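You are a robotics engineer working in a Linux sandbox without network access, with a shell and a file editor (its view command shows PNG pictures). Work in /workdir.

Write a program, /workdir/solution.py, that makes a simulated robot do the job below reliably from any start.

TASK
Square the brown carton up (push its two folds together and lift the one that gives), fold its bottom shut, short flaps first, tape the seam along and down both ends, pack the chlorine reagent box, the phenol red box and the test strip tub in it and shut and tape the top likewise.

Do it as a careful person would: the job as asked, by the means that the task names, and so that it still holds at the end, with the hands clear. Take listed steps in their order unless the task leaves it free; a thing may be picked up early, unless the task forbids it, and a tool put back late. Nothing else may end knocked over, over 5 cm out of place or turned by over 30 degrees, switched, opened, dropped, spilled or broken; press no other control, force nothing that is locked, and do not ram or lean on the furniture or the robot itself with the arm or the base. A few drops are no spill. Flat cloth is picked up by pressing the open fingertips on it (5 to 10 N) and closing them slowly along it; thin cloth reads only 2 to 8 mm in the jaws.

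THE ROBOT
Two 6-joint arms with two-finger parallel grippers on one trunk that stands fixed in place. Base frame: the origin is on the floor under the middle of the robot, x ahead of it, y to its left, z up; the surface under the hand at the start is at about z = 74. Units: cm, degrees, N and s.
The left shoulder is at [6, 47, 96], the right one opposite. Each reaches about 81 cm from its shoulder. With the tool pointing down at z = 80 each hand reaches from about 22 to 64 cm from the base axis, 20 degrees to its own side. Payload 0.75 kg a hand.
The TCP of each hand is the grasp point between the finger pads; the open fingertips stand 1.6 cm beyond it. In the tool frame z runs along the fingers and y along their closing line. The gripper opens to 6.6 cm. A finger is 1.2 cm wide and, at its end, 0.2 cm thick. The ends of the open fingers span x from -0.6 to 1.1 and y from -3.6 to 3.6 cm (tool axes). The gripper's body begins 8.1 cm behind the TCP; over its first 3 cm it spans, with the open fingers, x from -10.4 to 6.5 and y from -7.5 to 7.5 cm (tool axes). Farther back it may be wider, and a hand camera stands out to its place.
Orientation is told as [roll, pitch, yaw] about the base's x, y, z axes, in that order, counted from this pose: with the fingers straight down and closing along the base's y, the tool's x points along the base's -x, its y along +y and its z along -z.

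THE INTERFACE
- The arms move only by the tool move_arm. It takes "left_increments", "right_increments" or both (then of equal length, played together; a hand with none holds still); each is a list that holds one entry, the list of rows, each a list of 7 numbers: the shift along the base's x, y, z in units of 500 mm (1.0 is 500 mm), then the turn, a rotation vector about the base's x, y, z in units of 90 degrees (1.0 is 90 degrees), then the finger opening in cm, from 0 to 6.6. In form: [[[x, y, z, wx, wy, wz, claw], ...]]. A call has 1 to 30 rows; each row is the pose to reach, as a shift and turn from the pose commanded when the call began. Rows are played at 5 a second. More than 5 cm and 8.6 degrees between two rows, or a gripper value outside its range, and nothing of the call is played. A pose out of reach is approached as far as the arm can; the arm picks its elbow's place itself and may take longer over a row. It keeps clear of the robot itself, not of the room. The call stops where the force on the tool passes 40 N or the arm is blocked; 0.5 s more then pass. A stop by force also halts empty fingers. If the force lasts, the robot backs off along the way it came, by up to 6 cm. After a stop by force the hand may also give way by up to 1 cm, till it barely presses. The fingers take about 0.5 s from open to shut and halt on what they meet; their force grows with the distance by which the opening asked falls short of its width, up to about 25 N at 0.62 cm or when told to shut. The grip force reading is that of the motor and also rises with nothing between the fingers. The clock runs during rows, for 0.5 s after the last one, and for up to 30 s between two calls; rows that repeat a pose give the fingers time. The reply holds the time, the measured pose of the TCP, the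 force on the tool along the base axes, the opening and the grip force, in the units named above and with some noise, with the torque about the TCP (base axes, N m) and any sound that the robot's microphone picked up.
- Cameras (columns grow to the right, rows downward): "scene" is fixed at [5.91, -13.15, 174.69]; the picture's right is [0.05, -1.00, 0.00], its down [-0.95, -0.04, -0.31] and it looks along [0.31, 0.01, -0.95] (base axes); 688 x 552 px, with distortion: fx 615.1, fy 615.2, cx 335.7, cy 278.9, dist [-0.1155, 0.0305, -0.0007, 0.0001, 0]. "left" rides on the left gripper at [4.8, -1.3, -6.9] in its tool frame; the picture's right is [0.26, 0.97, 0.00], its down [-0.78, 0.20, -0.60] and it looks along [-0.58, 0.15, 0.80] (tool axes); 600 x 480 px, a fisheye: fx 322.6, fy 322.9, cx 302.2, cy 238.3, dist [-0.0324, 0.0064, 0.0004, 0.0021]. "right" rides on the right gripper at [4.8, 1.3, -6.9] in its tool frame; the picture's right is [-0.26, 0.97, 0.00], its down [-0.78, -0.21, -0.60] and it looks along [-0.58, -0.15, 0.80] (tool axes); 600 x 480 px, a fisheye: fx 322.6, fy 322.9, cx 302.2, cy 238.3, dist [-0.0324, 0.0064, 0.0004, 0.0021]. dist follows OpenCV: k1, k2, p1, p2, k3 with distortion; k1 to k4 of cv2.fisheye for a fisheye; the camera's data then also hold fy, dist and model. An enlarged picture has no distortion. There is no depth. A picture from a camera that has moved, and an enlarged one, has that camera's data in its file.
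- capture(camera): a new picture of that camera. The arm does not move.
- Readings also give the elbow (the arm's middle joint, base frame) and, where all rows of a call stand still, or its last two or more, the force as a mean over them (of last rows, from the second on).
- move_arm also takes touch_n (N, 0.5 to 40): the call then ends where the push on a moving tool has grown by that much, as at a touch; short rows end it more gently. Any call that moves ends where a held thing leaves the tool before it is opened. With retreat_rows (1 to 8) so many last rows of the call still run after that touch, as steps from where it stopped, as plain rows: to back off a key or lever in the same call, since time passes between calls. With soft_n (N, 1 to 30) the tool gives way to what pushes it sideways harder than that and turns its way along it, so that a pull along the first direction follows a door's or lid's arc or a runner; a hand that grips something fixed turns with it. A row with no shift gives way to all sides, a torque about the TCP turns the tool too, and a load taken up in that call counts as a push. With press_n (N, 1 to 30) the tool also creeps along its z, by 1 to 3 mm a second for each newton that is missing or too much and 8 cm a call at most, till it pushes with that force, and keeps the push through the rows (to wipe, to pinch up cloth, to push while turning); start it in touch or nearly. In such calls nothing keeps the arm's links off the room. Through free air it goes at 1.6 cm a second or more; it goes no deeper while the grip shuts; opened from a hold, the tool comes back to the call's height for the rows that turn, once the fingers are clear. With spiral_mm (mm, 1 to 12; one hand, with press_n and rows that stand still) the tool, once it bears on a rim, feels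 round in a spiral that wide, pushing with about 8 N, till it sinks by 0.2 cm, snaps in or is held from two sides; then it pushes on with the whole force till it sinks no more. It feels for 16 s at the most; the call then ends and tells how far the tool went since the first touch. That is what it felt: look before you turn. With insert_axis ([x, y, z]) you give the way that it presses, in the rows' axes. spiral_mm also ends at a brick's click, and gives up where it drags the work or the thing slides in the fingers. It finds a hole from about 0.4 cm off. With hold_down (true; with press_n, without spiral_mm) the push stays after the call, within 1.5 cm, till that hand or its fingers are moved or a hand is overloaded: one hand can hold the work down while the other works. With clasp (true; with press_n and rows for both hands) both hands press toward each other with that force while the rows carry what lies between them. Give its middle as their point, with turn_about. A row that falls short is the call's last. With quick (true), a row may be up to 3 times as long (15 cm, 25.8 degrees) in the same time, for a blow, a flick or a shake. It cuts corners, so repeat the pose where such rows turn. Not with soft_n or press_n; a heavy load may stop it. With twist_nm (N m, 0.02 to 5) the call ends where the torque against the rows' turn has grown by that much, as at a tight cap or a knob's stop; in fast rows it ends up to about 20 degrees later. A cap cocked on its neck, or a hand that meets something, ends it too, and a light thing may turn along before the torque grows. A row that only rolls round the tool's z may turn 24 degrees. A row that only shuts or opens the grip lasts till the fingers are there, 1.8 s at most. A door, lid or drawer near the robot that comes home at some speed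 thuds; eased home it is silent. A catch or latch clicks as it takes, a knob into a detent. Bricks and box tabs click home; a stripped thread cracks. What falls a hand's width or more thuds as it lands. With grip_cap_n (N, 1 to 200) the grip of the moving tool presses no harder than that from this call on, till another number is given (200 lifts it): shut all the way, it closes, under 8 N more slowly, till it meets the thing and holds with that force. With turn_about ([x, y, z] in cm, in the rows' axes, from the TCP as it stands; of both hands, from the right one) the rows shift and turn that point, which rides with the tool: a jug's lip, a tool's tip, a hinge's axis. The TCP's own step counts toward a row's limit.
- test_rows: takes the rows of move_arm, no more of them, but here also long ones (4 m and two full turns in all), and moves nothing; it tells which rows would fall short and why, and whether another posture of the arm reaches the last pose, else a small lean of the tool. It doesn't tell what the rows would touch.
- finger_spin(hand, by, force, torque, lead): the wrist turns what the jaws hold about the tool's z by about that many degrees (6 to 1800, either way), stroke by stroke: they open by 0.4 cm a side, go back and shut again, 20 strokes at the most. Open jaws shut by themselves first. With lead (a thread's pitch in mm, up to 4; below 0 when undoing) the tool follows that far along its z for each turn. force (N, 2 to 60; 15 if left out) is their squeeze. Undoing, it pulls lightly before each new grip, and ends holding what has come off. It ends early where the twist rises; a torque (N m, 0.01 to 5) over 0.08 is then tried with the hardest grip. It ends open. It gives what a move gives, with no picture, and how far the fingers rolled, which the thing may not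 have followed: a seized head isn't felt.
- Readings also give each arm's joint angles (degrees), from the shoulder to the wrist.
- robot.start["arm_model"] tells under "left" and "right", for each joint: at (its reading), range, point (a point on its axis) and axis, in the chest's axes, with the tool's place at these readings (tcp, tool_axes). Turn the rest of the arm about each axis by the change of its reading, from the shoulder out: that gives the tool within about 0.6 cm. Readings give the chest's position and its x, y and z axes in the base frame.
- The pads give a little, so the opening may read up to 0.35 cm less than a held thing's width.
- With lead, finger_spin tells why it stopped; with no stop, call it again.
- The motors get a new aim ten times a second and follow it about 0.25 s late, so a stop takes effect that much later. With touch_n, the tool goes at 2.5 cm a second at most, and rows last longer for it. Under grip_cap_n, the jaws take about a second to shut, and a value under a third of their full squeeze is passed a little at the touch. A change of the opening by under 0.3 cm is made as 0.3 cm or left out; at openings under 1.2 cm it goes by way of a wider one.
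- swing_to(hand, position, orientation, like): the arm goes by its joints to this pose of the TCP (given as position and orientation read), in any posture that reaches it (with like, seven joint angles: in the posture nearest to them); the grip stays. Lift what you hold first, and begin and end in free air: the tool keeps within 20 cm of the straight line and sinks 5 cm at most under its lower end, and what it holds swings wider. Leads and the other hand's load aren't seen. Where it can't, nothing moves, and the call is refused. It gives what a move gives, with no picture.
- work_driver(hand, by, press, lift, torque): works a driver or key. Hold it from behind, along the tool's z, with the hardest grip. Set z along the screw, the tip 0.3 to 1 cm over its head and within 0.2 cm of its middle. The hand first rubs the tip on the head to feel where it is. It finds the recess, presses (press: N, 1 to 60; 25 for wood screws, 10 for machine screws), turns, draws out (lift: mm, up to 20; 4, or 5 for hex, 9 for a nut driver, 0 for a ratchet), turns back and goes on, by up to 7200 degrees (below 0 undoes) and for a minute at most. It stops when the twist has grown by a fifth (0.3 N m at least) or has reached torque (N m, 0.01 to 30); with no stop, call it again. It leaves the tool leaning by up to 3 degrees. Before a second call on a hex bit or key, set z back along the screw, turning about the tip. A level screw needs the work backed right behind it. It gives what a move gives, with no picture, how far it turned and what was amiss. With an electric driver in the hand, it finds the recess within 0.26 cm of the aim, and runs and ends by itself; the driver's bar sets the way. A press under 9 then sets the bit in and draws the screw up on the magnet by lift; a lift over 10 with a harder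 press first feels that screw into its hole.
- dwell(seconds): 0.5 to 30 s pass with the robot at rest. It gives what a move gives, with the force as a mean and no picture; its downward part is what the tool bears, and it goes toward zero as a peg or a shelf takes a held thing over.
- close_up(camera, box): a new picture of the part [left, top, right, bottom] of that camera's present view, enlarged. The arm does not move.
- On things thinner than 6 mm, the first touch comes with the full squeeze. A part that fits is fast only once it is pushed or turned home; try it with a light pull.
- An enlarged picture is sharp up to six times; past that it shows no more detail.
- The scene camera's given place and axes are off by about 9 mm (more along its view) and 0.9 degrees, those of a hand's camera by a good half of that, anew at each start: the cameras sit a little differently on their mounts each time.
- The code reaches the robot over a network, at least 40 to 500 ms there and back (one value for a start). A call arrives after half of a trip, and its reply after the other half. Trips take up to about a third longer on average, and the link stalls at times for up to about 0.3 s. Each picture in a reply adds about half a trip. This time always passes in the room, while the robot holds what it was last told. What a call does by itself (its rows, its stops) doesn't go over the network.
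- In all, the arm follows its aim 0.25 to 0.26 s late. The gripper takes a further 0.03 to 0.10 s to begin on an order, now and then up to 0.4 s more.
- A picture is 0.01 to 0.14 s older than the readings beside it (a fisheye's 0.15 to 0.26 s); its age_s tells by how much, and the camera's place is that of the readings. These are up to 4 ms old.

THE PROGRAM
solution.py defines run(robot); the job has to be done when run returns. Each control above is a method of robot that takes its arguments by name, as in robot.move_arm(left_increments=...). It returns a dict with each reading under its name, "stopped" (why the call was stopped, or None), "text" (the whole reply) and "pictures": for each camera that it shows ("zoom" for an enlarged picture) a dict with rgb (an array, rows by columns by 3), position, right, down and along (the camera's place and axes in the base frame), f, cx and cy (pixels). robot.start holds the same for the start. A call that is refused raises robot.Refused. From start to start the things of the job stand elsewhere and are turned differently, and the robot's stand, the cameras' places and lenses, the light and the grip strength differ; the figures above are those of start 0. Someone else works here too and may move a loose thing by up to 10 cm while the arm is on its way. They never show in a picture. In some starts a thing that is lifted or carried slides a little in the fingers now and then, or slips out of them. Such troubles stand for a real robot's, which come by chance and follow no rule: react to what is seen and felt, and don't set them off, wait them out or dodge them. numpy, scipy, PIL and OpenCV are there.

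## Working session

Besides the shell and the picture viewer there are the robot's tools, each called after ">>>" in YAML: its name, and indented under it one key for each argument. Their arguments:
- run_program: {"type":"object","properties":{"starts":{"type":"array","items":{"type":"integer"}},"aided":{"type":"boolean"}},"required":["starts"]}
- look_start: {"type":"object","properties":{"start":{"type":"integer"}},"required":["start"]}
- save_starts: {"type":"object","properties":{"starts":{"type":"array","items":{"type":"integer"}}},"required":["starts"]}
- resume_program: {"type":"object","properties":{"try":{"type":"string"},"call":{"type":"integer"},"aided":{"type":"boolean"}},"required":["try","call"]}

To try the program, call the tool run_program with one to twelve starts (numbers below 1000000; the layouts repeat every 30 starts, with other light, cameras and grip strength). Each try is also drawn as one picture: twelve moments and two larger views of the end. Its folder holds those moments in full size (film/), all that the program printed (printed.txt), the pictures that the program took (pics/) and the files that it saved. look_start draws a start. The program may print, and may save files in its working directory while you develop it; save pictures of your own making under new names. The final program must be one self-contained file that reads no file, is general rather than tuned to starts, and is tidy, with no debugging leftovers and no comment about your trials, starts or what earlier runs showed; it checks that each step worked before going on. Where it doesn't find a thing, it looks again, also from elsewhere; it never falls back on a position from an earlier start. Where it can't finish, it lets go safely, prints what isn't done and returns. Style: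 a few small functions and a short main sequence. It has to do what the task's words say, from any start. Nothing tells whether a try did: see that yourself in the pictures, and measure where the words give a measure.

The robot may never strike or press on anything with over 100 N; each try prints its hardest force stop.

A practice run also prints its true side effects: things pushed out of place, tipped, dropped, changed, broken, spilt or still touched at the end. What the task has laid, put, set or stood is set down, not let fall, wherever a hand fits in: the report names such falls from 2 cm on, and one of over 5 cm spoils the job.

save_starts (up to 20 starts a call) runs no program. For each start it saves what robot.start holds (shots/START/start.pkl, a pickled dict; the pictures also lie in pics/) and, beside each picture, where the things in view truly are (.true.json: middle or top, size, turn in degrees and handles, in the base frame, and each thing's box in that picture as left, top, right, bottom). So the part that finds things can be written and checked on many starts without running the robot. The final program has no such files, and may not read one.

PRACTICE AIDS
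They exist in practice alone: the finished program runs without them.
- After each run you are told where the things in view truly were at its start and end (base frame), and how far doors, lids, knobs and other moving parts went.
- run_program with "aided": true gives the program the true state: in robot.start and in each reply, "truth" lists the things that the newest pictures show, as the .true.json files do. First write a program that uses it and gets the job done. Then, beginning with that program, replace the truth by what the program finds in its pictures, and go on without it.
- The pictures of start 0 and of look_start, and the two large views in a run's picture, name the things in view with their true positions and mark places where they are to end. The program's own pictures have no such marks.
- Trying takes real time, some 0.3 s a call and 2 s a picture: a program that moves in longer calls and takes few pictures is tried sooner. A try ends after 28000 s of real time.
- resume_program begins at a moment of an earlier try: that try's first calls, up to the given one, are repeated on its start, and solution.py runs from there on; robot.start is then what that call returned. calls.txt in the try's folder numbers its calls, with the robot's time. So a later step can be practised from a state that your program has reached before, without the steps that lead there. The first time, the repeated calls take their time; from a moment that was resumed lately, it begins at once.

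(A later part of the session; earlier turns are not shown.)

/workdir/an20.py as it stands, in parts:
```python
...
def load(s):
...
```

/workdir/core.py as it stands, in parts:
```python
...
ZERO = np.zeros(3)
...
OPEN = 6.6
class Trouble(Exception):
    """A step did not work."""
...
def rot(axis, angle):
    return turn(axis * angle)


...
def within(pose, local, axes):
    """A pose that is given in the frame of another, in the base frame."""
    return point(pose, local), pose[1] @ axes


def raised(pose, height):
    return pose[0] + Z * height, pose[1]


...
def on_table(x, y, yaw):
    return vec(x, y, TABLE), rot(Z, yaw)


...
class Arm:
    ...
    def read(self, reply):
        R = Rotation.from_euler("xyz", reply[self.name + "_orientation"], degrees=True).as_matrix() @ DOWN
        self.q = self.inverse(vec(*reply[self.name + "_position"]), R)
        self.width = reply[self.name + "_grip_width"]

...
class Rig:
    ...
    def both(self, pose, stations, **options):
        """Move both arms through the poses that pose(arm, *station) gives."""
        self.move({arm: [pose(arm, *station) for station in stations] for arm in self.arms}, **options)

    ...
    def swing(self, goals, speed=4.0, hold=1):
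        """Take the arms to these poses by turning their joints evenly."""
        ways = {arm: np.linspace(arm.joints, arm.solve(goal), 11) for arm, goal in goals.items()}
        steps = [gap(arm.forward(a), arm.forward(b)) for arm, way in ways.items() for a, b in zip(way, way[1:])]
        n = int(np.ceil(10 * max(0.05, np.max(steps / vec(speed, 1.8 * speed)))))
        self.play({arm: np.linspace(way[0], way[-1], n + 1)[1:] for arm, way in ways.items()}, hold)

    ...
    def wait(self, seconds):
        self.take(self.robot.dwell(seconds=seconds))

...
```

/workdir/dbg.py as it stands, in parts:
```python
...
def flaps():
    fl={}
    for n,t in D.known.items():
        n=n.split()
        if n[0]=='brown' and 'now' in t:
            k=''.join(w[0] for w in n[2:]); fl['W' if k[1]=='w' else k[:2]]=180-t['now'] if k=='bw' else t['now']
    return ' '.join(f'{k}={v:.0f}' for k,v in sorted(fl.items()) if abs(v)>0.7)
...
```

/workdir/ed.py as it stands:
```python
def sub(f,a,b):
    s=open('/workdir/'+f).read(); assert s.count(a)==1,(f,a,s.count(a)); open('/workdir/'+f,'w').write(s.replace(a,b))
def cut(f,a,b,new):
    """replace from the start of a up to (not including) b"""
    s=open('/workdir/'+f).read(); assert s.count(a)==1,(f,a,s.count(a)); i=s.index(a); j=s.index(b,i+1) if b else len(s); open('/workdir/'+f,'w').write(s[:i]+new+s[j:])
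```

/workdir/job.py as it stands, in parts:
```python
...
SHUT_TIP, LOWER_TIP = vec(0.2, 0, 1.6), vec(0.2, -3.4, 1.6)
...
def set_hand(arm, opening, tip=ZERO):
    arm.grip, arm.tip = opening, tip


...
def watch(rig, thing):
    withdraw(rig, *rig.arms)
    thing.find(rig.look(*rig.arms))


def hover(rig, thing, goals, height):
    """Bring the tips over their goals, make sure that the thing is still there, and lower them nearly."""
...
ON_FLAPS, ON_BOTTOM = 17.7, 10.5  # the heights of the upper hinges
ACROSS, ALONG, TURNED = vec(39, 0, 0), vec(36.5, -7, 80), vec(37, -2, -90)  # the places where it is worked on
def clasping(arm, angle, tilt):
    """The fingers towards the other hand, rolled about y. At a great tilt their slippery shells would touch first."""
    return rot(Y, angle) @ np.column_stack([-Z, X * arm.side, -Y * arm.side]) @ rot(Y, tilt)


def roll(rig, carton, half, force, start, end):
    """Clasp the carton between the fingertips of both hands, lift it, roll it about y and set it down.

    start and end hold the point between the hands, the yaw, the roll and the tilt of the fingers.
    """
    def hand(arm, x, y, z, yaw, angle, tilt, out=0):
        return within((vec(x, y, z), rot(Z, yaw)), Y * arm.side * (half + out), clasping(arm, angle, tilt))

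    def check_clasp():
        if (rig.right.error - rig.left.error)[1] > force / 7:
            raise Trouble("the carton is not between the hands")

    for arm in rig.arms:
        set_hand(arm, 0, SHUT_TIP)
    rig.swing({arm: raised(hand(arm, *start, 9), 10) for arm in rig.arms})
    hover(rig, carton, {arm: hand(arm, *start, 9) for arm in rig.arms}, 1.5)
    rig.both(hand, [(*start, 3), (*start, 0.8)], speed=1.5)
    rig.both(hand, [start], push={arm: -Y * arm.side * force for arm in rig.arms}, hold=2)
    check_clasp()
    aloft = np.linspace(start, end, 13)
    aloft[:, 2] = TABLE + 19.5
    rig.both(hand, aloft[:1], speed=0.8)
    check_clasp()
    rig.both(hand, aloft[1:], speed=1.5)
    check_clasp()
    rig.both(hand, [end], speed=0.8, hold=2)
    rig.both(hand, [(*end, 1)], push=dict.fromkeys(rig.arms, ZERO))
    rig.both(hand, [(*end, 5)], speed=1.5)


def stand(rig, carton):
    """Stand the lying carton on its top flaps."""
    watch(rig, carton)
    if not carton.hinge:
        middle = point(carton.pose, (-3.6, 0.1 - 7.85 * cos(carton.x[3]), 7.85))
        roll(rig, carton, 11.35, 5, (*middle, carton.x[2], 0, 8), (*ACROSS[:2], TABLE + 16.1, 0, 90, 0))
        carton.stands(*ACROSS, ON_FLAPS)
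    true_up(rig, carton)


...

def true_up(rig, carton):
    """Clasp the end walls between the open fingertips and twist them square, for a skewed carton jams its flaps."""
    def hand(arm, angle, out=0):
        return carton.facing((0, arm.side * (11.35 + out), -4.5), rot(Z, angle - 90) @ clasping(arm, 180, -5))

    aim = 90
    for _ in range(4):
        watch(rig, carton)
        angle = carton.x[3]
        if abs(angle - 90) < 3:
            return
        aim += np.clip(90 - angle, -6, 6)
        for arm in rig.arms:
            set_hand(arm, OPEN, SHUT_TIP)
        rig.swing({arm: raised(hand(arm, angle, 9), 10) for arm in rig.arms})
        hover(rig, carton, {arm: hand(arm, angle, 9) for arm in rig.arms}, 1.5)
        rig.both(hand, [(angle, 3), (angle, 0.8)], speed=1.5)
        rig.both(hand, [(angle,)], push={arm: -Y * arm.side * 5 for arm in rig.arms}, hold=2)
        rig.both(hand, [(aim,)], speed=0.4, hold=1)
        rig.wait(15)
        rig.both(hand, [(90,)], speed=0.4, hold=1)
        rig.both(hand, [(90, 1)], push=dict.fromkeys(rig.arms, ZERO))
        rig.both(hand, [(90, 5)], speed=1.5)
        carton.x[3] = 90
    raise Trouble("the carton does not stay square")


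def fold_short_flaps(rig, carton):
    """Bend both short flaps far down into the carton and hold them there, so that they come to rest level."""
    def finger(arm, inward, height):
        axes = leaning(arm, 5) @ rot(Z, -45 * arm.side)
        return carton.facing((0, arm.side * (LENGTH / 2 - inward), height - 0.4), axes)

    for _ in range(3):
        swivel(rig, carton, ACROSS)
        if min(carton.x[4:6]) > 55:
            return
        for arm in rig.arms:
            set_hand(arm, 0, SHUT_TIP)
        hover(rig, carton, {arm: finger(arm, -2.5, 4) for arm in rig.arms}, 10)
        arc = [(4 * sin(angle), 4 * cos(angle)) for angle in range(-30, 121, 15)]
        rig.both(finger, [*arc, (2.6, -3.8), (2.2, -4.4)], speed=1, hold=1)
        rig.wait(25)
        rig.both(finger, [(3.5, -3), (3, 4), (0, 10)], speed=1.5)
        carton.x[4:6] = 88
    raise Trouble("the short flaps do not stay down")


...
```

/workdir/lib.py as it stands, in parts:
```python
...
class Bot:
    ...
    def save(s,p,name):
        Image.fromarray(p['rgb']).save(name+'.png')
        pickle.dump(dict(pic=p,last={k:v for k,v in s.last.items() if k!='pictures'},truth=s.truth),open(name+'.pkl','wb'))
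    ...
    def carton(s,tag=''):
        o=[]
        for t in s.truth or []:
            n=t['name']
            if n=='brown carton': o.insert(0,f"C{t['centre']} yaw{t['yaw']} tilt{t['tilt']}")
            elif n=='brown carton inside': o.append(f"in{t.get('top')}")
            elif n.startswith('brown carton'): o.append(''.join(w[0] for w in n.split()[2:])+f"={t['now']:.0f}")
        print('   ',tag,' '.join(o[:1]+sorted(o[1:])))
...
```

>>> resume_program:
  try: "110_start20"
  call: 221
  aided: true

```text
start 20: the program ran to its end; ended at 682 s after 101 calls; force stops 0; side effects: none; picture: runs/112_start20/film.png
truly, at the start (base frame, cm): brown carton middle [36.7, -9.3, 74.2], turned -111.0 degrees; chlorine reagent box middle [47.0, 18.1, 75.7], turned -117.0 degrees; brown carton inside top [32.5, -7.6, 81.8], turned -111.0 degrees; phenol red box middle [37.8, 24.9, 75.5], turned 51.0 degrees; test strip tub middle [34.9, 36.5, 76.2], turned -43.0 degrees; brown carton left wall middle [37.9, -6.0, 74.8], turned to 2.0 degrees (shut 90.0, open 0.0); brown carton left bottom flap middle [30.0, -2.9, 74.8], turned to 0.0 degrees (shut 90.0, open 0.0); brown carton front bottom flap middle [28.4, -6.1, 74.2], turned to 0.0 degrees (shut 90.0, open 0.0); brown carton left top flap middle [45.9, -9.0, 74.8], turned to 0.0 degrees (shut 90.0, open 0.0); brown carton front top flap middle [45.0, -12.5, 74.2], turned to 0.0 degrees (shut 90.0, open 0.0); brown carton back wall middle [31.3, -23.2, 75.1], turned to 178.0 degrees (shut 90.0, open 0.0); brown carton back bottom flap middle [23.0, -20.0, 75.1], turned to 0.0 degrees (shut 90.0, open 0.0); brown carton back top flap middle [39.6, -26.4, 75.1], turned to 0.0 degrees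 (shut 90.0, open 0.0); leaflet middle [71.9, -12.5, 87.3], turned -90.0 degrees; blue tape gun middle [49.8, -45.3, 76.9], turned -8.0 degrees
truly, at the end (base frame, cm): brown carton middle [34.9, -14.2, 86.6], turned -12.0 degrees; chlorine reagent box middle [26.8, 16.3, 75.7], turned 0.0 degrees; brown carton inside top [36.5, -6.7, 91.1], turned -12.0 degrees; phenol red box middle [53.8, 18.0, 75.5], turned -1.0 degrees; test strip tub middle [27.1, 26.1, 76.2], turned -52.0 degrees; brown carton front bottom flap middle [35.4, -11.7, 94.5], turned to 42.9 degrees (shut 90.0, open 0.0); brown carton right bottom flap middle [43.6, -8.3, 91.5], turned to 87.7 degrees (shut 90.0, open 0.0); brown carton left bottom flap middle [29.2, -5.0, 91.5], turned to 87.8 degrees (shut 90.0, open 0.0); brown carton back bottom flap middle [37.3, -1.6, 94.6], turned to 41.6 degrees (shut 90.0, open 0.0); brown carton back wall middle [37.8, 0.9, 86.6], turned to 89.0 degrees (shut 90.0, open 0.0); brown carton left wall middle [25.4, -4.3, 86.6], turned to 91.0 degrees (shut 90.0, open 0.0); brown carton front top flap middle [34.9, -14.1, 77.8], turned to 1.4 degrees (shut 90.0, open 0.0); brown carton back top flap middle [37.9, 1.0, 77.8], turned to -1.6 degrees (shut 90.0, open 0.0); brown carton left top flap middle [25.5, -4.3, 78.2], turned to 0.5 degrees (shut 90.0, open 0.0); blue tape gun middle [49.8, -45.3, 76.9], turned -8.0 degrees
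truly, parts that move: brown carton left wall turns from 90 (shut) to 0 (open) degrees: 2 at the start, 2 to 96 on the way, 91 at the end; brown carton left bottom flap turns from 90 (shut) to 0 (open) degrees: 0 at the start, 0 to 145.5 on the way, 87.8 at the end; brown carton front bottom flap turns from 90 (shut) to 0 (open) degrees: 0 at the start, -1.2 to 80.4 on the way, 42.9 at the end; brown carton left top flap turns from 90 (shut) to 0 (open) degrees: 0 at the start, 0 to 0.5 on the way, 0.5 at the end; brown carton front top flap turns from 90 (shut) to 0 (open) degrees: 0 at the start, -6.4 to 3.8 on the way, 1.4 at the end; brown carton back wall turns from 90 (shut) to 0 (open) degrees: 178 at the start, 84 to 178 on the way, 89 at the end; brown carton back bottom flap turns from 90 (shut) to 0 (open) degrees: 0 at the start, -1 to 72.2 on the way, 41.6 at the end; brown carton back top flap turns from 90 (shut) to 0 (open) degrees: 0 at the start, -1.9 to 2.3 on the way, -1.6 at the end
```

```bash
cd /workdir; cat runs/112_start20/log.txt | cut -c1-200
```

```text
[221] == 4 stand the carton bottom up t=436
[225] find carton lr [45.4 1.6 -0.5 87.6] err [0.5 -0.4 -0.5] s0.88 moved 0.0 W=88 lb=1 rb=1
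[244] find carton lr [38.3 0.1 6.8 77.4 0.6 0.8 -0.6 10.7] err [0.1 -0.3 0.4] s0.78 moved 0.7 W=78 lb=1 rb=1
[249] true_u:r(rig, carton, {ar| L[-0.09 20.35 14.67] e[-0.1 -0 -0] F[-5 1 4] R[-0.09 -20.24 14.64] e[-0.1 0.1 -0.1] F[-4 -0 4] C [-0 0.3 -0.4] z86.6 t90 W=78 lb=1 rb=1
[251] true_u:both(hand, [(angle| L[-0.25 12.14 13.07] e[-0.3 -0 -0.1] F[-5 3 4] R[-0.12 -11.98 13.27] e[-0.1 0.2 0.1] F[-5 -3 5] C [-0 0.3 -0.4] z86.6 t90 W=78 lb=1 rb=1
[252] true_u:both(hand, [(angle| L[-0.26 11.5 13.06] e[-0.3 0.2 -0.1] F[-6 9 4] R[0.17 -11.4 13.28] e[0.2 -0.1 0.1] F[-4 -8 4] C [0.3 0.3 0.4] z86.6 t90 W=77 lb=1 rb=1
[253] true_u:both(hand, [(aim,)| L[-0.26 11.25 13.08] e[-0.3 -0.1 -0.1] F[4 3 -7] R[0.09 -11.47 13.28] e[0.1 -0.1 0.1] F[-7 -6 5] C [0.2 0.3 -0.1] z86.6 t90 W=96 lb=1 rb=1
[255] true_u:both(hand, [(90,)]| L[-0.36 11.33 13.11] e[-0.4 -0 -0.1] F[-5 6 4] R[0.14 -11.45 13.29] e[0.1 -0.1 0.1] F[8 -2 -8] C [0.2 0.3 0.4] z86.6 t90 W=90 bt=1 lb=1 rb=1
[256] true_u:both(hand, [(90, 1| L[-0.14 12.3 13.18] e[-0.1 -0 -0] F[4 -3 -8] R[0.09 -12.31 13.27] e[0.1 0 0.1] F[6 2 -7] C [0.2 0.3 0.1] z86.6 t90 W=90 bt=1 lb=1 rb=1
[257] true_u:both(hand, [(90, 5| L[-0.02 16.31 13.19] e[-0 -0 -0] F[4 -3 -7] R[0.05 -16.37 13.28] e[0 -0 0.1] F[6 3 -7] C [0.2 0.3 0.1] z86.6 t90 W=90 bt=1 lb=1 rb=1
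[261] find carton lr [38.6 0 7.6 89.4 0.8 0.7 0.4 14.7] err [0.2 -0.4 0.6] s0.84 moved 0.3 W=90 bt=1 lb=1 rb=1
[261] == 5 fold the short bottom flaps t=520
[265] find carton lr [38.6 0 7.6 89.2 -0.1 1.1 0.3 19.1] err [0.2 -0.4 0.6] s0.83 moved 0.0 W=90 bt=1 lb=1 rb=1
[269] fold_s:el(rig, carton, AC| R[-7.72 0.02 24.67] e[-0 0 -0.3] F[1 1 4] w4.96 C [-0.1 0.4 -0.6] z86.6 t90 W=90 bt=1 lb=1 rb=1
[271] fold_s:el(rig, carton, AC| R[-7.73 0.07 23.47] e[-0.1 0.1 -0] F[0 2 4] w4.96 C [-0.1 0.4 -0.6] z86.6 t90 W=90 bt=1 lb=1 rb=1
[272] fold_s:el(rig, carton, AC| R[-7.76 0.02 22.98] e[-0.1 0 -0.5] F[-2 -3 2] w0.26 C [-0.4 0.4 0.4] z86.6 t90 W=89 lb=1 rb=1
[273] fold_s:el(rig, carton, AC| R[-7.41 1.09 23.17] e[-0.2 0.2 -0.3] F[-4 -5 -0] w0.26 C [-0.2 0.5 -7.1] z86.8 t91 W=88 lb=1 rb=1
[274] fold_s:el(rig, carton, AC| R[-7.38 1.06 23.03] e[-0.1 0.1 -0.5] F[2 3 3] w4.96 C [-0.3 0.4 -7.1] z86.6 t90 W=88 lb=1 rb=1
[278] find carton lr [38.6 0 -0.1 87.4 1.2 1.1 0.7 17.2] err [0.3 -0.4 -0.6] s0.91 moved 0.4 W=88 lb=1 rb=1
[281] stayed True 0.63 [0.2 -0.2 1.8 -0.4 -0.2 0 -0 -0]
[282] fold_s:r(rig, carton, {ar| L[-0.14 13.48 22.36] e[-0.1 -0.2 -0.4] F[1 -1 3] w0.0 R[-0.06 -13.5 22.74] e[-0.1 0.2 -0.1] F[1 2 2] w0.0 C [-0.3 0.4 0.6] z86.6 t90 W=88 lb=1 rb=1
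[286] fold_s:both(finger, [*arc| L[-0.37 8.11 13.54] e[-0.4 -0.9 0.6] F[7 -12 4] w0.0 R[-0.23 -8.22 14.1] e[-0.2 0.8 1.2] F[7 11 5] w0.0 C [0.3 0.3 -0.4] z86.6 t90 W=87 bb=-1 bt=-1 fb=-1 ft=3 lb=146 r
[288] fold_s:both(finger, [(3.5| L[-0.04 11.01 26.92] e[-0 -0.2 -0.4] F[1 -3 -4] w0.0 R[-0.04 -11.18 27.4] e[-0 -0 0.1] F[1 2 -5] w0.0 C [0.3 0.3 -0.4] z86.6 t90 W=87 bb=-1 fb=-1 ft=2 lb=96 rb=97
[292] find carton lr [39.3 -0 -1.4 88.5 88 88 -0.9 -1] err [0.4 -0.3 -0.9] s0.70 moved 0.7 W=87 bb=-1 fb=-1 ft=2 lb=96 rb=97
[292] == 6 fold the long bottom flaps t=601
[296] find carton lr [39.3 -0 -1.3 87.8 88 88 -0.4 -1.2] err [0.4 -0.3 -0.8] s0.78 moved 0.0 W=87 bb=-1 fb=-1 ft=2 lb=96 rb=97
[309] find carton lr [36.1 -7.2 78.6 88.8 88 88 0.3 -2.6] err [0.1 -0.2 -1.3] s0.92 moved 0.4 W=87 bb=-1 fb=-1 ft=2 lb=88 rb=88
[322] find carton lr [36.5 -6.8 77.2 93 88 88 43.2 43] err [0.1 -0.1 -0.7] s0.91 moved 0.6 W=91 bb=42 bt=-2 fb=43 ft=1 lb=88 rb=88
[322] == 7 tape the bottom t=681
```

```bash
cd /workdir; python3 - <<'EOF'
from ed import *
cut('job.py','def true_up(','def fold_short_flaps','''def true_up(rig, carton):
    """Clasp the end walls between the open fingertips and twist them square, for a skewed carton jams its flaps."""
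    def hand(arm, x, y, yaw, angle, out=0):
        axes = rot(Z, angle - 90) @ clasping(arm, 180, -5)
        return within(on_table(x, y, yaw), (0, arm.side * (11.35 + out), ON_FLAPS - 4.5), axes)

    beyond = 0
    for _ in range(4):
        watch(rig, carton)
        start, lack = carton.x[:4], 90 - carton.x[3]
        if abs(lack) < 3:
            return
        beyond += np.clip(lack, -6, 6)
        for arm in rig.arms:
            set_hand(arm, OPEN, SHUT_TIP)
        clasp(rig, carton, hand, start, 5)
        rig.both(hand, [(*ACROSS, 90 + beyond)], speed=0.4, hold=1)
        rig.wait(15)
        rig.both(hand, [(*ACROSS, 90)], speed=0.4, hold=1)
        unclasp(rig, hand, (*ACROSS, 90))
        carton.x[:4] = *ACROSS, 90
    raise Trouble("the carton does not stay square")


''')
s=open('job.py').read()
i=s.index('def true_up('); j=s.index('def fold_short_flaps'); tu=s[i:j]; s=s[:i]+s[j:]
k=s.index('def stand('); s=s[:k]+tu+s[k:]
open('job.py','w').write(s)
sub('job.py','''def roll(rig,''','''def clasp(rig, carton, hand, station, force):
    """Press the carton between both hands; hand(arm, *station, out) is a hand's pose so far out from it."""
    rig.swing({arm: raised(hand(arm, *station, 9), 10) for arm in rig.arms})
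    hover(rig, carton, {arm: hand(arm, *station, 9) for arm in rig.arms}, 1.5)
    rig.both(hand, [(*station, 3), (*station, 0.8)], speed=1.5)
    rig.both(hand, [station], push={arm: -Y * arm.side * force for arm in rig.arms}, hold=2)


def unclasp(rig, hand, station):
    rig.both(hand, [(*station, 1)], push=dict.fromkeys(rig.arms, ZERO))
    rig.both(hand, [(*station, 5)], speed=1.5)


def roll(rig,''')
sub('job.py','''    rig.swing({arm: raised(hand(arm, *start, 9), 10) for arm in rig.arms})
    hover(rig, carton, {arm: hand(arm, *start, 9) for arm in rig.arms}, 1.5)
    rig.both(hand, [(*start, 3), (*start, 0.8)], speed=1.5)
    rig.both(hand, [start], push={arm: -Y * arm.side * force for arm in rig.arms}, hold=2)
''','''    clasp(rig, carton, hand, start, force)
''')
sub('job.py','''    rig.both(hand, [(*end, 1)], push=dict.fromkeys(rig.arms, ZERO))
    rig.both(hand, [(*end, 5)], speed=1.5)
''','''    unclasp(rig, hand, end)
''')
EOF
sed -n 170,200p runs/110_start5/calls.txt | cut -c1-260; grep -h loos runs/1[01]*/log.txt runs/09*/log.txt | cut -c1-190
```

```text
170 319.4 s capture
171 319.7 s capture
172 321.4 s move_arm
173 322.6 s move_arm
174 323.7 s move_arm
175 324.8 s move_arm
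176 326.3 s move_arm
177 327.6 s move_arm
178 328.9 s move_arm
179 330.4 s move_arm
180 331.3 s move_arm
181 332.6 s move_arm
182 333.7 s move_arm
183 335.2 s move_arm
184 336.5 s move_arm
185 337.8 s move_arm
186 338.7 s move_arm
187 340.0 s move_arm
188 341.1 s move_arm
189 342.2 s move_arm
190 343.9 s move_arm
191 345.6 s move_arm
192 346.9 s move_arm
193 347.9 s move_arm
194 349.9 s move_arm
195 351.8 s move_arm
196 352.7 s move_arm
197 354.6 s move_arm
198 355.5 s move_arm
199 358.0 s move_arm
200 362.6 s move_arm
[228] find carton lr [45.4 1 -5.9 1.7] err [0.7 -0.7 -0.9] s0.98 moved 2.3 W=2 loosl=-0.08 loosr=0.11 loosl=0.26
[288] find carton lr [45.5 -1.4 -4.2 6.3] err [0.8 -0.7 -0.2] s0.98 moved 0.8 W=7 bb=-1 lb=1 rb=1 loosl=-0.11 loosr=0.10 loosl=0.19
[205] find carton lr [45.3 -0.5 -2.8 6.2] err [-0 -0 0.2] s0.97 moved 1.0 W=7 rb=1 loosl=-0.05 loosr=0.43 loosl=0.23
[221] find carton lr [45.2 -0.1 -3.7 5.7] err [-0.4 0.4 0.3] s0.97 moved 1.3 W=6 rb=1 loosl=-0.34 loosr=0.16 loosl=-0.05
[180] find carton lr [45.4 -0.1 -1.3 5.9] err [0.2 -0.4 -0.3] s0.96 moved 1.3 W=6 lb=1 rb=1 loosl=-0.35 loosr=0.10 loosl=-0.03
[186] find carton lr [45.6 -2.1 0.8 7.5] err [0.1 -0.2 -1.2] s0.93 moved 1.1 W=8 lb=1 rb=1 loosl=-0.24 loosr=0.30 loosl=-0.01
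[194] TROUBLE stopped in row 7 (right hand): the force on the tool passed its limit at 46 N (the readings are from after the stop); the commanded pose is now the measured one ['square', 'loo
[194] L[33 3.8 74.1] e[0 0 0] F[-0 3 0] R[35 -27.3 74.4] e[0 0 0] F[1 -0 2] C[45.6, -0.3, 74.2] y-95 t0 W=2 ['loosl=-0.25', 'loosr=0.32', 'loosl=0.05']
[241] find carton lr [45.9 -0.3 -6.8 5.6] err [-0.3 -0.7 -0.8] s0.83 moved 1.2 W=7 bb=-1 lb=1 rb=1 loosl=-0.28 loosr=0.33 loosl=0.04
[337] find carton lr [45.3 -1.7 -4.8 6.4] err [-0.3 -0.6 -0.8] s0.91 moved 0.9 W=8 bb=-1 lb=1 rb=1 loosl=-0.27 loosr=0.33 loosl=0.03
```

```bash
cd /workdir; ./tr_ 110_start0 520 700 220 | grep -v '^.\{0,8\}\(clench\|shift\)' | head -50; ls runs/110_start0/pics | tail -60 | tr '\n' ' '
```

```text
[531] == 9 pack the chlorine reagent box t=969
[535] find carton lr [36.3 -2.3 -91.8 90.1 -0.7 2.7 -1.9 2.7] err [0.5 -0.6 -1.6] s0.88 moved 0.8 W=91 bb=89 bt=1 fb=89 lb=90 rb=90
[537] filled 0.0
[537] NOT FOUND chlorine reagent box 0.0 [26.1 16.5 0]
[539] find chlori l [26.9 15.9 0.1] err [0.8 -0.6 0.1] s0.69 moved 0.1
[543] find chlori ll [26.8 16 -0.1] err [0.7 -0.5 -0.1] s0.59 moved 0.1
[545] find phenol l [54.2 17.6 354.5] err [0.7 -0.6 -0.5] s0.84 moved 1.7
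[551] find phenol lll [54.2 17.6 354.2] err [0.7 -0.6 -0.8] s0.93 moved 0.0
[551] NOT FOUND test strip tub 0.0 [26.2 26.4 -31]
[553] find test s l [26.9 25.9 -28.3] err [0.7 -0.5 0] s0.76 moved 0.1
[555] find test s l [27 25.9 -27.9] err [0.8 -0.5 0] s0.73 moved 0.1
[557] find chlori l [26.6 16 0.2] err [0.5 -0.5 0.2] s0.92 moved 0.2
[562] swing({arm: inside(0, | [0.1 -3.4 23] e[0.1 -0.1 -0.3] F[-5 7 -1] w4.72 C[-0.5 0.6 1.6] ch[-0.1 -1.9 21.4]y-2t1 W=91 bb=89 bt=1 fb=89
[565] go(arm, inside(0, 9.5,| [-3 -2.3 9.2] e[-0 0.2 -0.1] F[8 -11 -3] w4.72 C[-0.5 0.6 1.6] ch[-3.1 -0.7 7.6]y-2t0 W=91 bb=89 bt=1 fb=89
[567] go(arm, *[inside(along| [-3.2 -2.6 4.6] e[-0.2 -0.1 0.2] F[1 -0 4] w4.72 C[-0.5 0.6 1.6] ch[-3.4 -1 3]y-2t0 W=91 bb=89 bt=1 fb=89
[569] go(arm, inside(station| [-0.1 -3.3 21.7] e[-0.1 0 -0] F[2 -2 -4] w5.83 C[-0.5 0.6 1.6] ch[-3.1 -0.9 2.5]y-2t9 W=91 bb=89 bt=1 fb=89
[573] find carton lr [36.3 -2.2 -91.9 90.4 -0.3 2.8 -2.3 3.9] err [0.5 -0.6 -1.6] s0.90 moved 0.1 W=91 bb=89 bt=1 fb=89 lb=90 rb=90
[575] filled 15.5 ch[-3.1 -0.9 2.5]y-2t9
[575] == 10 pack the phenol red box t=1058
[579] find carton lr [36.3 -2.2 -92 90.3 -0.2 2.5 -2.2 3.5] err [0.5 -0.6 -1.8] s0.86 moved 0.0 W=91 bb=89 bt=1 fb=89 lb=90 rb=90
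[581] filled 16.0 ch[-3.1 -0.9 2.5]y-2t9
[583] find phenol l [54.2 17.5 354.4] err [0.7 -0.7 -0.6] s0.89 moved 0.1
[589] find phenol lll [54.3 17.6 354.4] err [0.8 -0.6 -0.6] s0.96 moved 0.1
[589] NOT FOUND test strip tub 0.0 [26.2 26.4 -31]
[591] find test s l [27 25.9 -28] err [0.8 -0.5 0] s0.78 moved 0.1
[593] find test s l [27 25.9 -42] err [0.8 -0.5 0] s0.78 moved 0.0
[595] find phenol l [54.4 17.6 354.8] err [0.9 -0.6 -0.2] s0.93 moved 0.1
[602] swing({arm: inside(0, | [0.1 -3.5 23.1] e[0.1 -0.2 -0.1] F[-5 8 -1] w4.28 C[-0.5 0.6 1.8] ch[-3.1 -0.9 2.5]y-2t9 ph[-0.1 -2.6 21.6]y-3t2 W=91 bb=89 bt=1 fb=89
[605] go(arm, inside(0, 9.5,| [3.1 -2.5 9.3] e[0.1 -0 0.1] F[-8 10 1] w4.28 C[-0.5 0.6 1.8] ch[-3.1 -0.9 2.5]y-2t9 ph[3 -1.6 7.8]y-3t2 W=91 bb=89 bt=1 fb=89
[606] go(arm, *[inside(along| [3.3 -2.4 4.2] e[-0 0.1 -0.3] F[2 -2 2] w4.28 C[-0.6 0.6 1.8] ch[-7.2 -0.8 2.6]y-3t1 ph[3.2 -1.4 2.7]y-3t1 W=91 bb=89 bt=1 fb=89
[608] go(arm, inside(station| [0.1 -3.5 21.9] e[0.1 -0.2 0.1] F[1 -2 -5] w5.4 C[-0.5 0.6 1.8] ch[-7.2 -0.8 2.6]y-3t1 ph[3.1 -1.5 2.3]y-2t9 W=91 bb=89 bt=1 fb=89
[612] find carton lr [36.3 -2.2 -92 90.3 -1.1 2.6 -1 3.7] err [0.5 -0.6 -1.8] s0.91 moved 0.0 W=91 bb=89 bt=1 fb=89 lb=90 rb=90
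[614] filled 2.25 ch[-7.2 -0.8 2.6]y-3t1 ph[3.1 -1.5 2.3]y-2t9
[616] NOT FOUND phenol red box 0.44 [38.8 -3.2 -92]
[618] find phenol l [71.7 -38.4 487.5] err [32.9 -35.2 -140.5] s0.58 moved 58.6
[618] NOT FOUND phenol red box 0.0 [38.8 -3.2 -92]
[620] find phenol l [60 -67.1 665.7] err [21.2 -63.9 37.7] s0.54 moved 30.9
[620] NOT FOUND phenol red box 0.0 [38.8 -3.2 -92]
[622] find phenol l [60.5 -66.4 645.6] err [21.7 -63.2 17.6] s0.67 moved 0.9
[622] NOT FOUND phenol red box 0.0 [38.8 -3.2 -92]
[624] find phenol l [60.2 -66.5 642.1] err [21.4 -63.3 14.1] s0.55 moved 0.3
[624] NOT FOUND phenol red box 0.0 [38.8 -3.2 -92]
[626] find phenol l [60.6 -65.3 655.7] err [21.8 -62.1 27.7] s0.58 moved 1.3
[626] NOT FOUND phenol red box 0.0 [38.8 -3.2 -92]
[628] NOT FOUND phenol red box 0.42 [38.8 -3.2 -92]
[630] NOT FOUND phenol red box 0.38 [38.8 -3.2 -92]
[632] NOT FOUND phenol red box 0.0 [38.8 -3.2 -92]
[634] find phenol l [72.5 -44.6 835] err [33.7 -41.4 -153] s0.45 moved 23.9
[634] NOT FOUND phenol red box 0.0 [38.8 -3.2 -92]
[636] NOT FOUND phenol red box 0.38 [38.8 -3.2 -92]
786_left.json 786_left.png 788_left.json 788_left.png 790_left.json 790_left.png 792_left.json 792_left.png 794_left.json 794_left.png 796_left.json 796_left.png 798_left.json 798_left.png 800_left.json 800_left.png 802_left.json 802_left.png 804_left.json 804_left.png 807_right.json 807_right.png 816_left.json 816_left.png 817_right.json 817_right.png 819_left.json 819_left.png 821_left.json 821_left.png 823_left.json 823_left.png 825_left.json 825_left.png 828_left.json 828_left.png 830_left.json 830_left.png 832_left.json 832_left.png 834_left.json 834_left.png 836_left.json 836_left.png 838_left.json 838_left.png 840_left.json 840_left.png 842_left.json 842_left.png 844_left.json 844_left.png 846_left.json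 846_left.png 848_left.json 848_left.png 850_left.json 850_left.png 852_left.json 852_left.png 
```

```bash
cd /workdir; ls runs/110_start0/pics | grep -E '^(53[5-9]|57[3-9]|61[2-6])_left.png'; python3 - <<'EOF'
from PIL import Image
import glob
fs=['runs/110_start0/pics/%d_left.png'%n for n in (575,614)]
fs+=sorted(glob.glob('runs/09[0-7]_start12/pics/*left.png'))[:0]
W=Image.new('RGB',(1200,480))
for i,f in enumerate(fs): W.paste(Image.open(f).convert('RGB'),(600*i,0))
W.save('v/m.jpg',quality=92)
EOF
```

```text
Traceback (most recent call last):
  File "<stdin>", line 6, in <module>
FileNotFoundError: [Errno 2] No such file or directory: 'runs/110_start0/pics/575_left.png'
```

View /workdir/v/m.jpg

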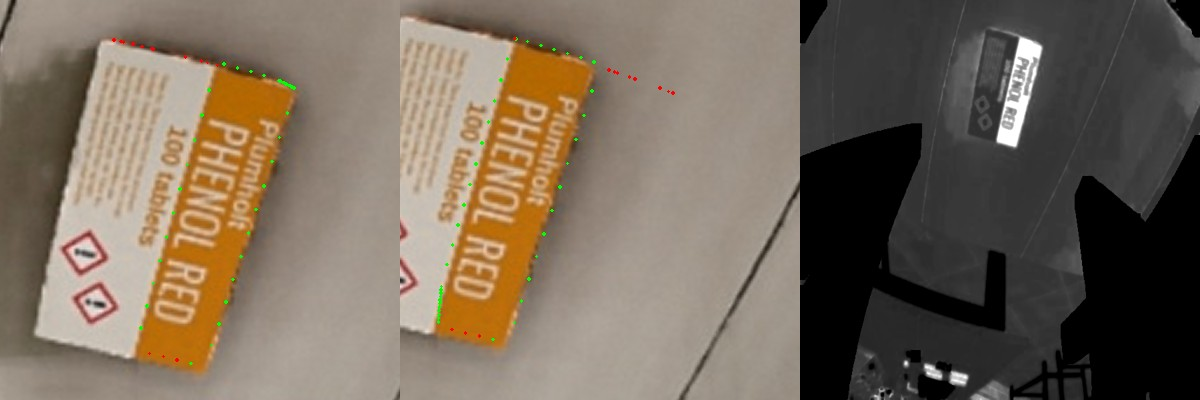

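```bash
cd /workdir; ls runs/110_start0/pics/*.png | wc -l; ls runs/110_start0/pics/*.png | sed 's/.*\///; s/.png//; s/_left/l/; s/_right/r/' | awk '$0+0>540 && $0+0<680' | tr '\n' ' '; sed -n '573,576p;612,615p' runs/110_start0/calls.txt
```

```text
230
562l 563r 566l 567r 570l 571r 587l 588r 590l 592l 594l 596l 598l 600l 602l 604l 607l 609l 611l 626l 627r 629l 632l 633r 635l 638l 640l 642l 644l 646l 648l 650l 667l 668r 670l 672l 674l 676l 678l 573 1054.4 s capture
574 1057.5 s move_arm
575 1057.6 s capture
576 1058.8 s move_arm
612 1132.3 s capture
613 1135.3 s move_arm
614 1135.4 s capture
615 1138.4 s move_arm
```

```bash
cd /workdir; python3 - <<'EOF'
from PIL import Image
fs=['runs/110_start0/pics/%d_left.png'%n for n in (629,670)]
W=Image.new('RGB',(1200,480))
for i,f in enumerate(fs): W.paste(Image.open(f).convert('RGB'),(600*i,0))
W.save('v/m.jpg',quality=92)
EOF
```

```text
(no output)
```

View /workdir/v/m.jpg

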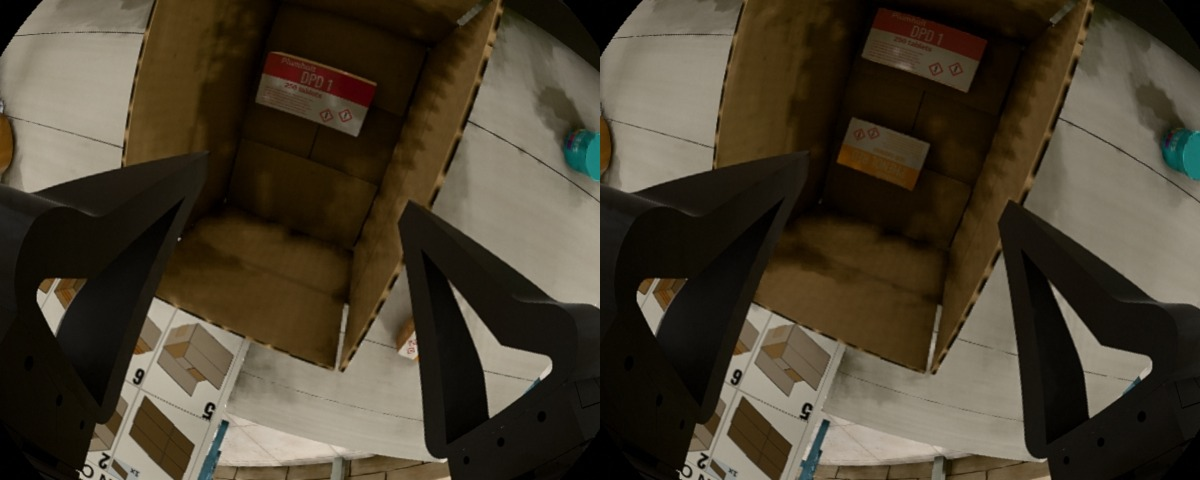

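```bash
cd /workdir; grep -l filled runs/*/log.txt; grep -h filled runs/09*/log.txt | cut -c1-120; python3 - <<'EOF'
from PIL import Image
import numpy as np,cv2
for n in (590,629,670):
    im=cv2.GaussianBlur(np.array(Image.open('runs/110_start0/pics/%d_left.png'%n).convert('RGB')).astype(np.float32),(0,0),1.5)
    print(n,'floor',im[200,300].round(),im[180,270].round(),im[40,380].round(),'wall',im[100,190].round(),im[260,290].round(),im[120,430].round(),'white',im[105,290].round(),im[135,270].round(),im[60,300].round(),'table',im[60,80].round())
EOF
```

```text
runs/109_start1/log.txt
runs/110_start0/log.txt
590 floor [35. 21.  1.] [38. 24.  1.] [34. 21.  1.] wall [65. 46. 11.] [81. 58. 22.] [80. 58. 21.] white [49. 33.  2.] [42. 27.  1.] [48. 32.  2.] table [174. 165. 147.]
629 floor [34. 20.  1.] [43. 28.  2.] [31. 19.  1.] wall [76. 55. 18.] [75. 53. 19.] [88. 65. 30.] white [75. 60. 41.] [32. 20.  1.] [78. 42. 21.] table [165. 156. 139.]
670 floor [22. 12.  0.] [20. 11.  0.] [47. 13.  3.] wall [47. 32.  4.] [69. 49. 18.] [83. 61. 29.] white [32. 19.  0.] [69. 46. 28.] [81. 65. 49.] table [147. 140. 124.]
```

```bash
cd /workdir; for s in 0 28 17 1 5 20; do echo "## $s"; awk '/== 2 /{exit} {print}' runs/110_start$s/log.txt | grep -v '|' | cut -c1-130 | grep -E 'TROUB|STOP|NOT|moved ([1-9]|[0-9][0-9])|L\[|== ' | grep -v 'NOT FOUND.* 0.0 ' | awk 'NR<16'; done; ls runs/110_start28/ | grep -v '^f0'; python3 -c "
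import json; print(json.load(open('v/layouts.json'))['28'])"
```

```text
## 0
[0] == 0 find the carton t=0
[32] == 1 set the items aside t=69
[34] find chlori l [33 12.7 344.2] err [0.7 -0.5 -0.8] s0.82 moved 35.3
[44] find phenol l [41.3 22 70.8] err [0.8 -0.4 -0.2] s0.85 moved 46.8
[52] find test s l [42.1 6.8 -2.8] err [0.8 -0.8 0] s0.90 moved 42.7
[102] TROUBLE the test strip tub is not in the hand ['clear_table', '__enter__', 'holding']
[102] L[41.7 7 77.8] e[-0.3 0.1 -0.3] F[-4 4 1] w0.0 R[30.1 -51.9 104.4] e[0.1 0.1 0.4] F[-1 1 0] C[34.8, -12.7, 74.2] y-107 t0 W=
[124] find test s l [44.5 13.3 -42.3] err [0.9 -0.6 0] s0.85 moved 6.8
## 28
[0] == 0 find the carton t=0
[50] == 1 set the items aside t=97
[52] find chlori l [28.2 16.2 238.2] err [-0.1 -0.4 1.2] s0.85 moved 32.5
[58] find phenol l [39.1 33.3 95.2] err [0.1 -0.5 -0.8] s0.90 moved 51.3
[66] find test s l [50.1 10.3 0.5] err [-0 -0.7 0] s0.86 moved 51.1
## 17
[0] == 0 find the carton t=0
[41] == 1 set the items aside t=72
[43] find chlori l [35 -6.8 415] err [-0.7 0.4 1] s0.87 moved 35.6
[51] find phenol l [44.7 17 178.9] err [-0.8 0.4 -0.1] s0.92 moved 47.8
[61] find test s l [53.6 -7.8 -16.6] err [-0.8 0.7 0] s0.65 moved 54.2
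## 1
[0] == 0 find the carton t=0
[49] == 1 set the items aside t=96
[51] find chlori l [26.4 10.4 44] err [-3.6 0.8 -83] s0.75 moved 28.3
[57] find chlori lll [29.7 9.7 126.6] err [-0.3 0.1 -0.4] s0.95 moved 3.4
[59] find phenol l [43.2 10.4 271.4] err [-0.1 -0 -0.6] s0.89 moved 44.4
[67] find test s l [54.5 -2.1 19.6] err [0.3 -0.3 0] s0.64 moved 54.5
## 5
[0] == 0 find the carton t=0
[45] == 1 set the items aside t=90
[47] find chlori l [46.3 3.7 168.7] err [-0.8 -0.4 -1.3] s0.94 moved 46.4
[55] find phenol l [51.9 17.7 120] err [-0.6 -0.6 0] s0.85 moved 54.8
[63] find test s l [30 0.3 -0.1] err [-0.7 -0.3 0] s0.73 moved 30.0
## 20
[0] == 0 find the carton t=0
[38] == 1 set the items aside t=89
[40] find chlori l [48.3 19.7 242.9] err [1.3 1.6 -0.1] s0.69 moved 52.2
[48] find chlori llll [47.3 17.7 242.1] err [0.3 -0.4 -0.9] s0.80 moved 2.2
[50] find phenol l [38.2 24.5 50.7] err [0.4 -0.4 -0.3] s0.67 moved 45.4
[58] find test s l [35.1 36.1 14.1] err [0.2 -0.4 0] s0.79 moved 50.3
calib.pkl
calls.txt
film
film.png
log.txt
pics
printed.txt
solution.py
state.pkl
{'carton': [34.4, -10.8, 34.0], 'tape gun': [48.3, -48.0, -10.9], 'chlorine reagent box': [28.3, 16.6, -123.0], 'phenol red box': [39.0, 33.8, 96.0], 'test strip tub': [50.1, 11.0, -36.0]}
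```

```bash
cd /workdir; python3 -c "
import json,pickle; L=json.load(open('v/layouts.json')); print(L['20']['tape gun'],L['28']['tape gun'])
st=pickle.load(open('runs/110_start28/state.pkl','rb'))
for k,b in st.items():
    t=pickle.loads(b)[1].get('blue tape gun'); print(k,t and (t['centre'],t['yaw']))
"; cat runs/110_start28/printed.txt | head -5; grep -n "true_up" -A3 runs/110_start28/log.txt | grep 'L\[' | cut -c1-140 | head
```

```text
[49.8, -45.3, -8.0] [48.3, -48.0, -10.9]
0 None
1 ([47.5, -45.3, 76.9], -11.0)
2 ([47.5, -45.3, 76.9], -11.0)
3 ([47.5, -45.3, 76.9], -11.0)
4 ([47.5, -45.3, 76.9], -11.0)
5 ([47.5, -45.3, 76.9], -11.0)
38-[338] L[33.8 24.5 110.8] e[0.1 0.1 -0] F[-5 0 -4] R[33.6 -28.3 111] e[-0 0.1 0.2] F[7 1 3] C[32.5, -0.4, 86.6] y-65 t90 W=82 rb=1
46-[414] L[33.6 24.3 110.9] e[-0.1 -0.1 0.1] F[-6 1 -5] R[33.8 -28.1 111] e[0.1 0.3 0.1] F[7 1 3] C[31.6, -0.4, 86.6] y-64 t90 W=82 rb=1
54-[489] L[33.4 24.4 110.7] e[-0.2 0 -0.1] F[-6 1 -4] R[33.9 -28.7 110.9] e[0.3 -0.3 0.1] F[8 -0 4] C[31.8, 0.3, 86.6] y-68 t90 W=82 fb=-1 r
62-[565] L[33.9 24.5 110.9] e[0.2 0.1 0.1] F[-7 1 -4] R[33.5 -28.5 110.8] e[-0.2 -0.1 -0.1] F[7 -0 2] C[31.8, 0.3, 86.6] y-69 t90 W=82 fb=-1
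```

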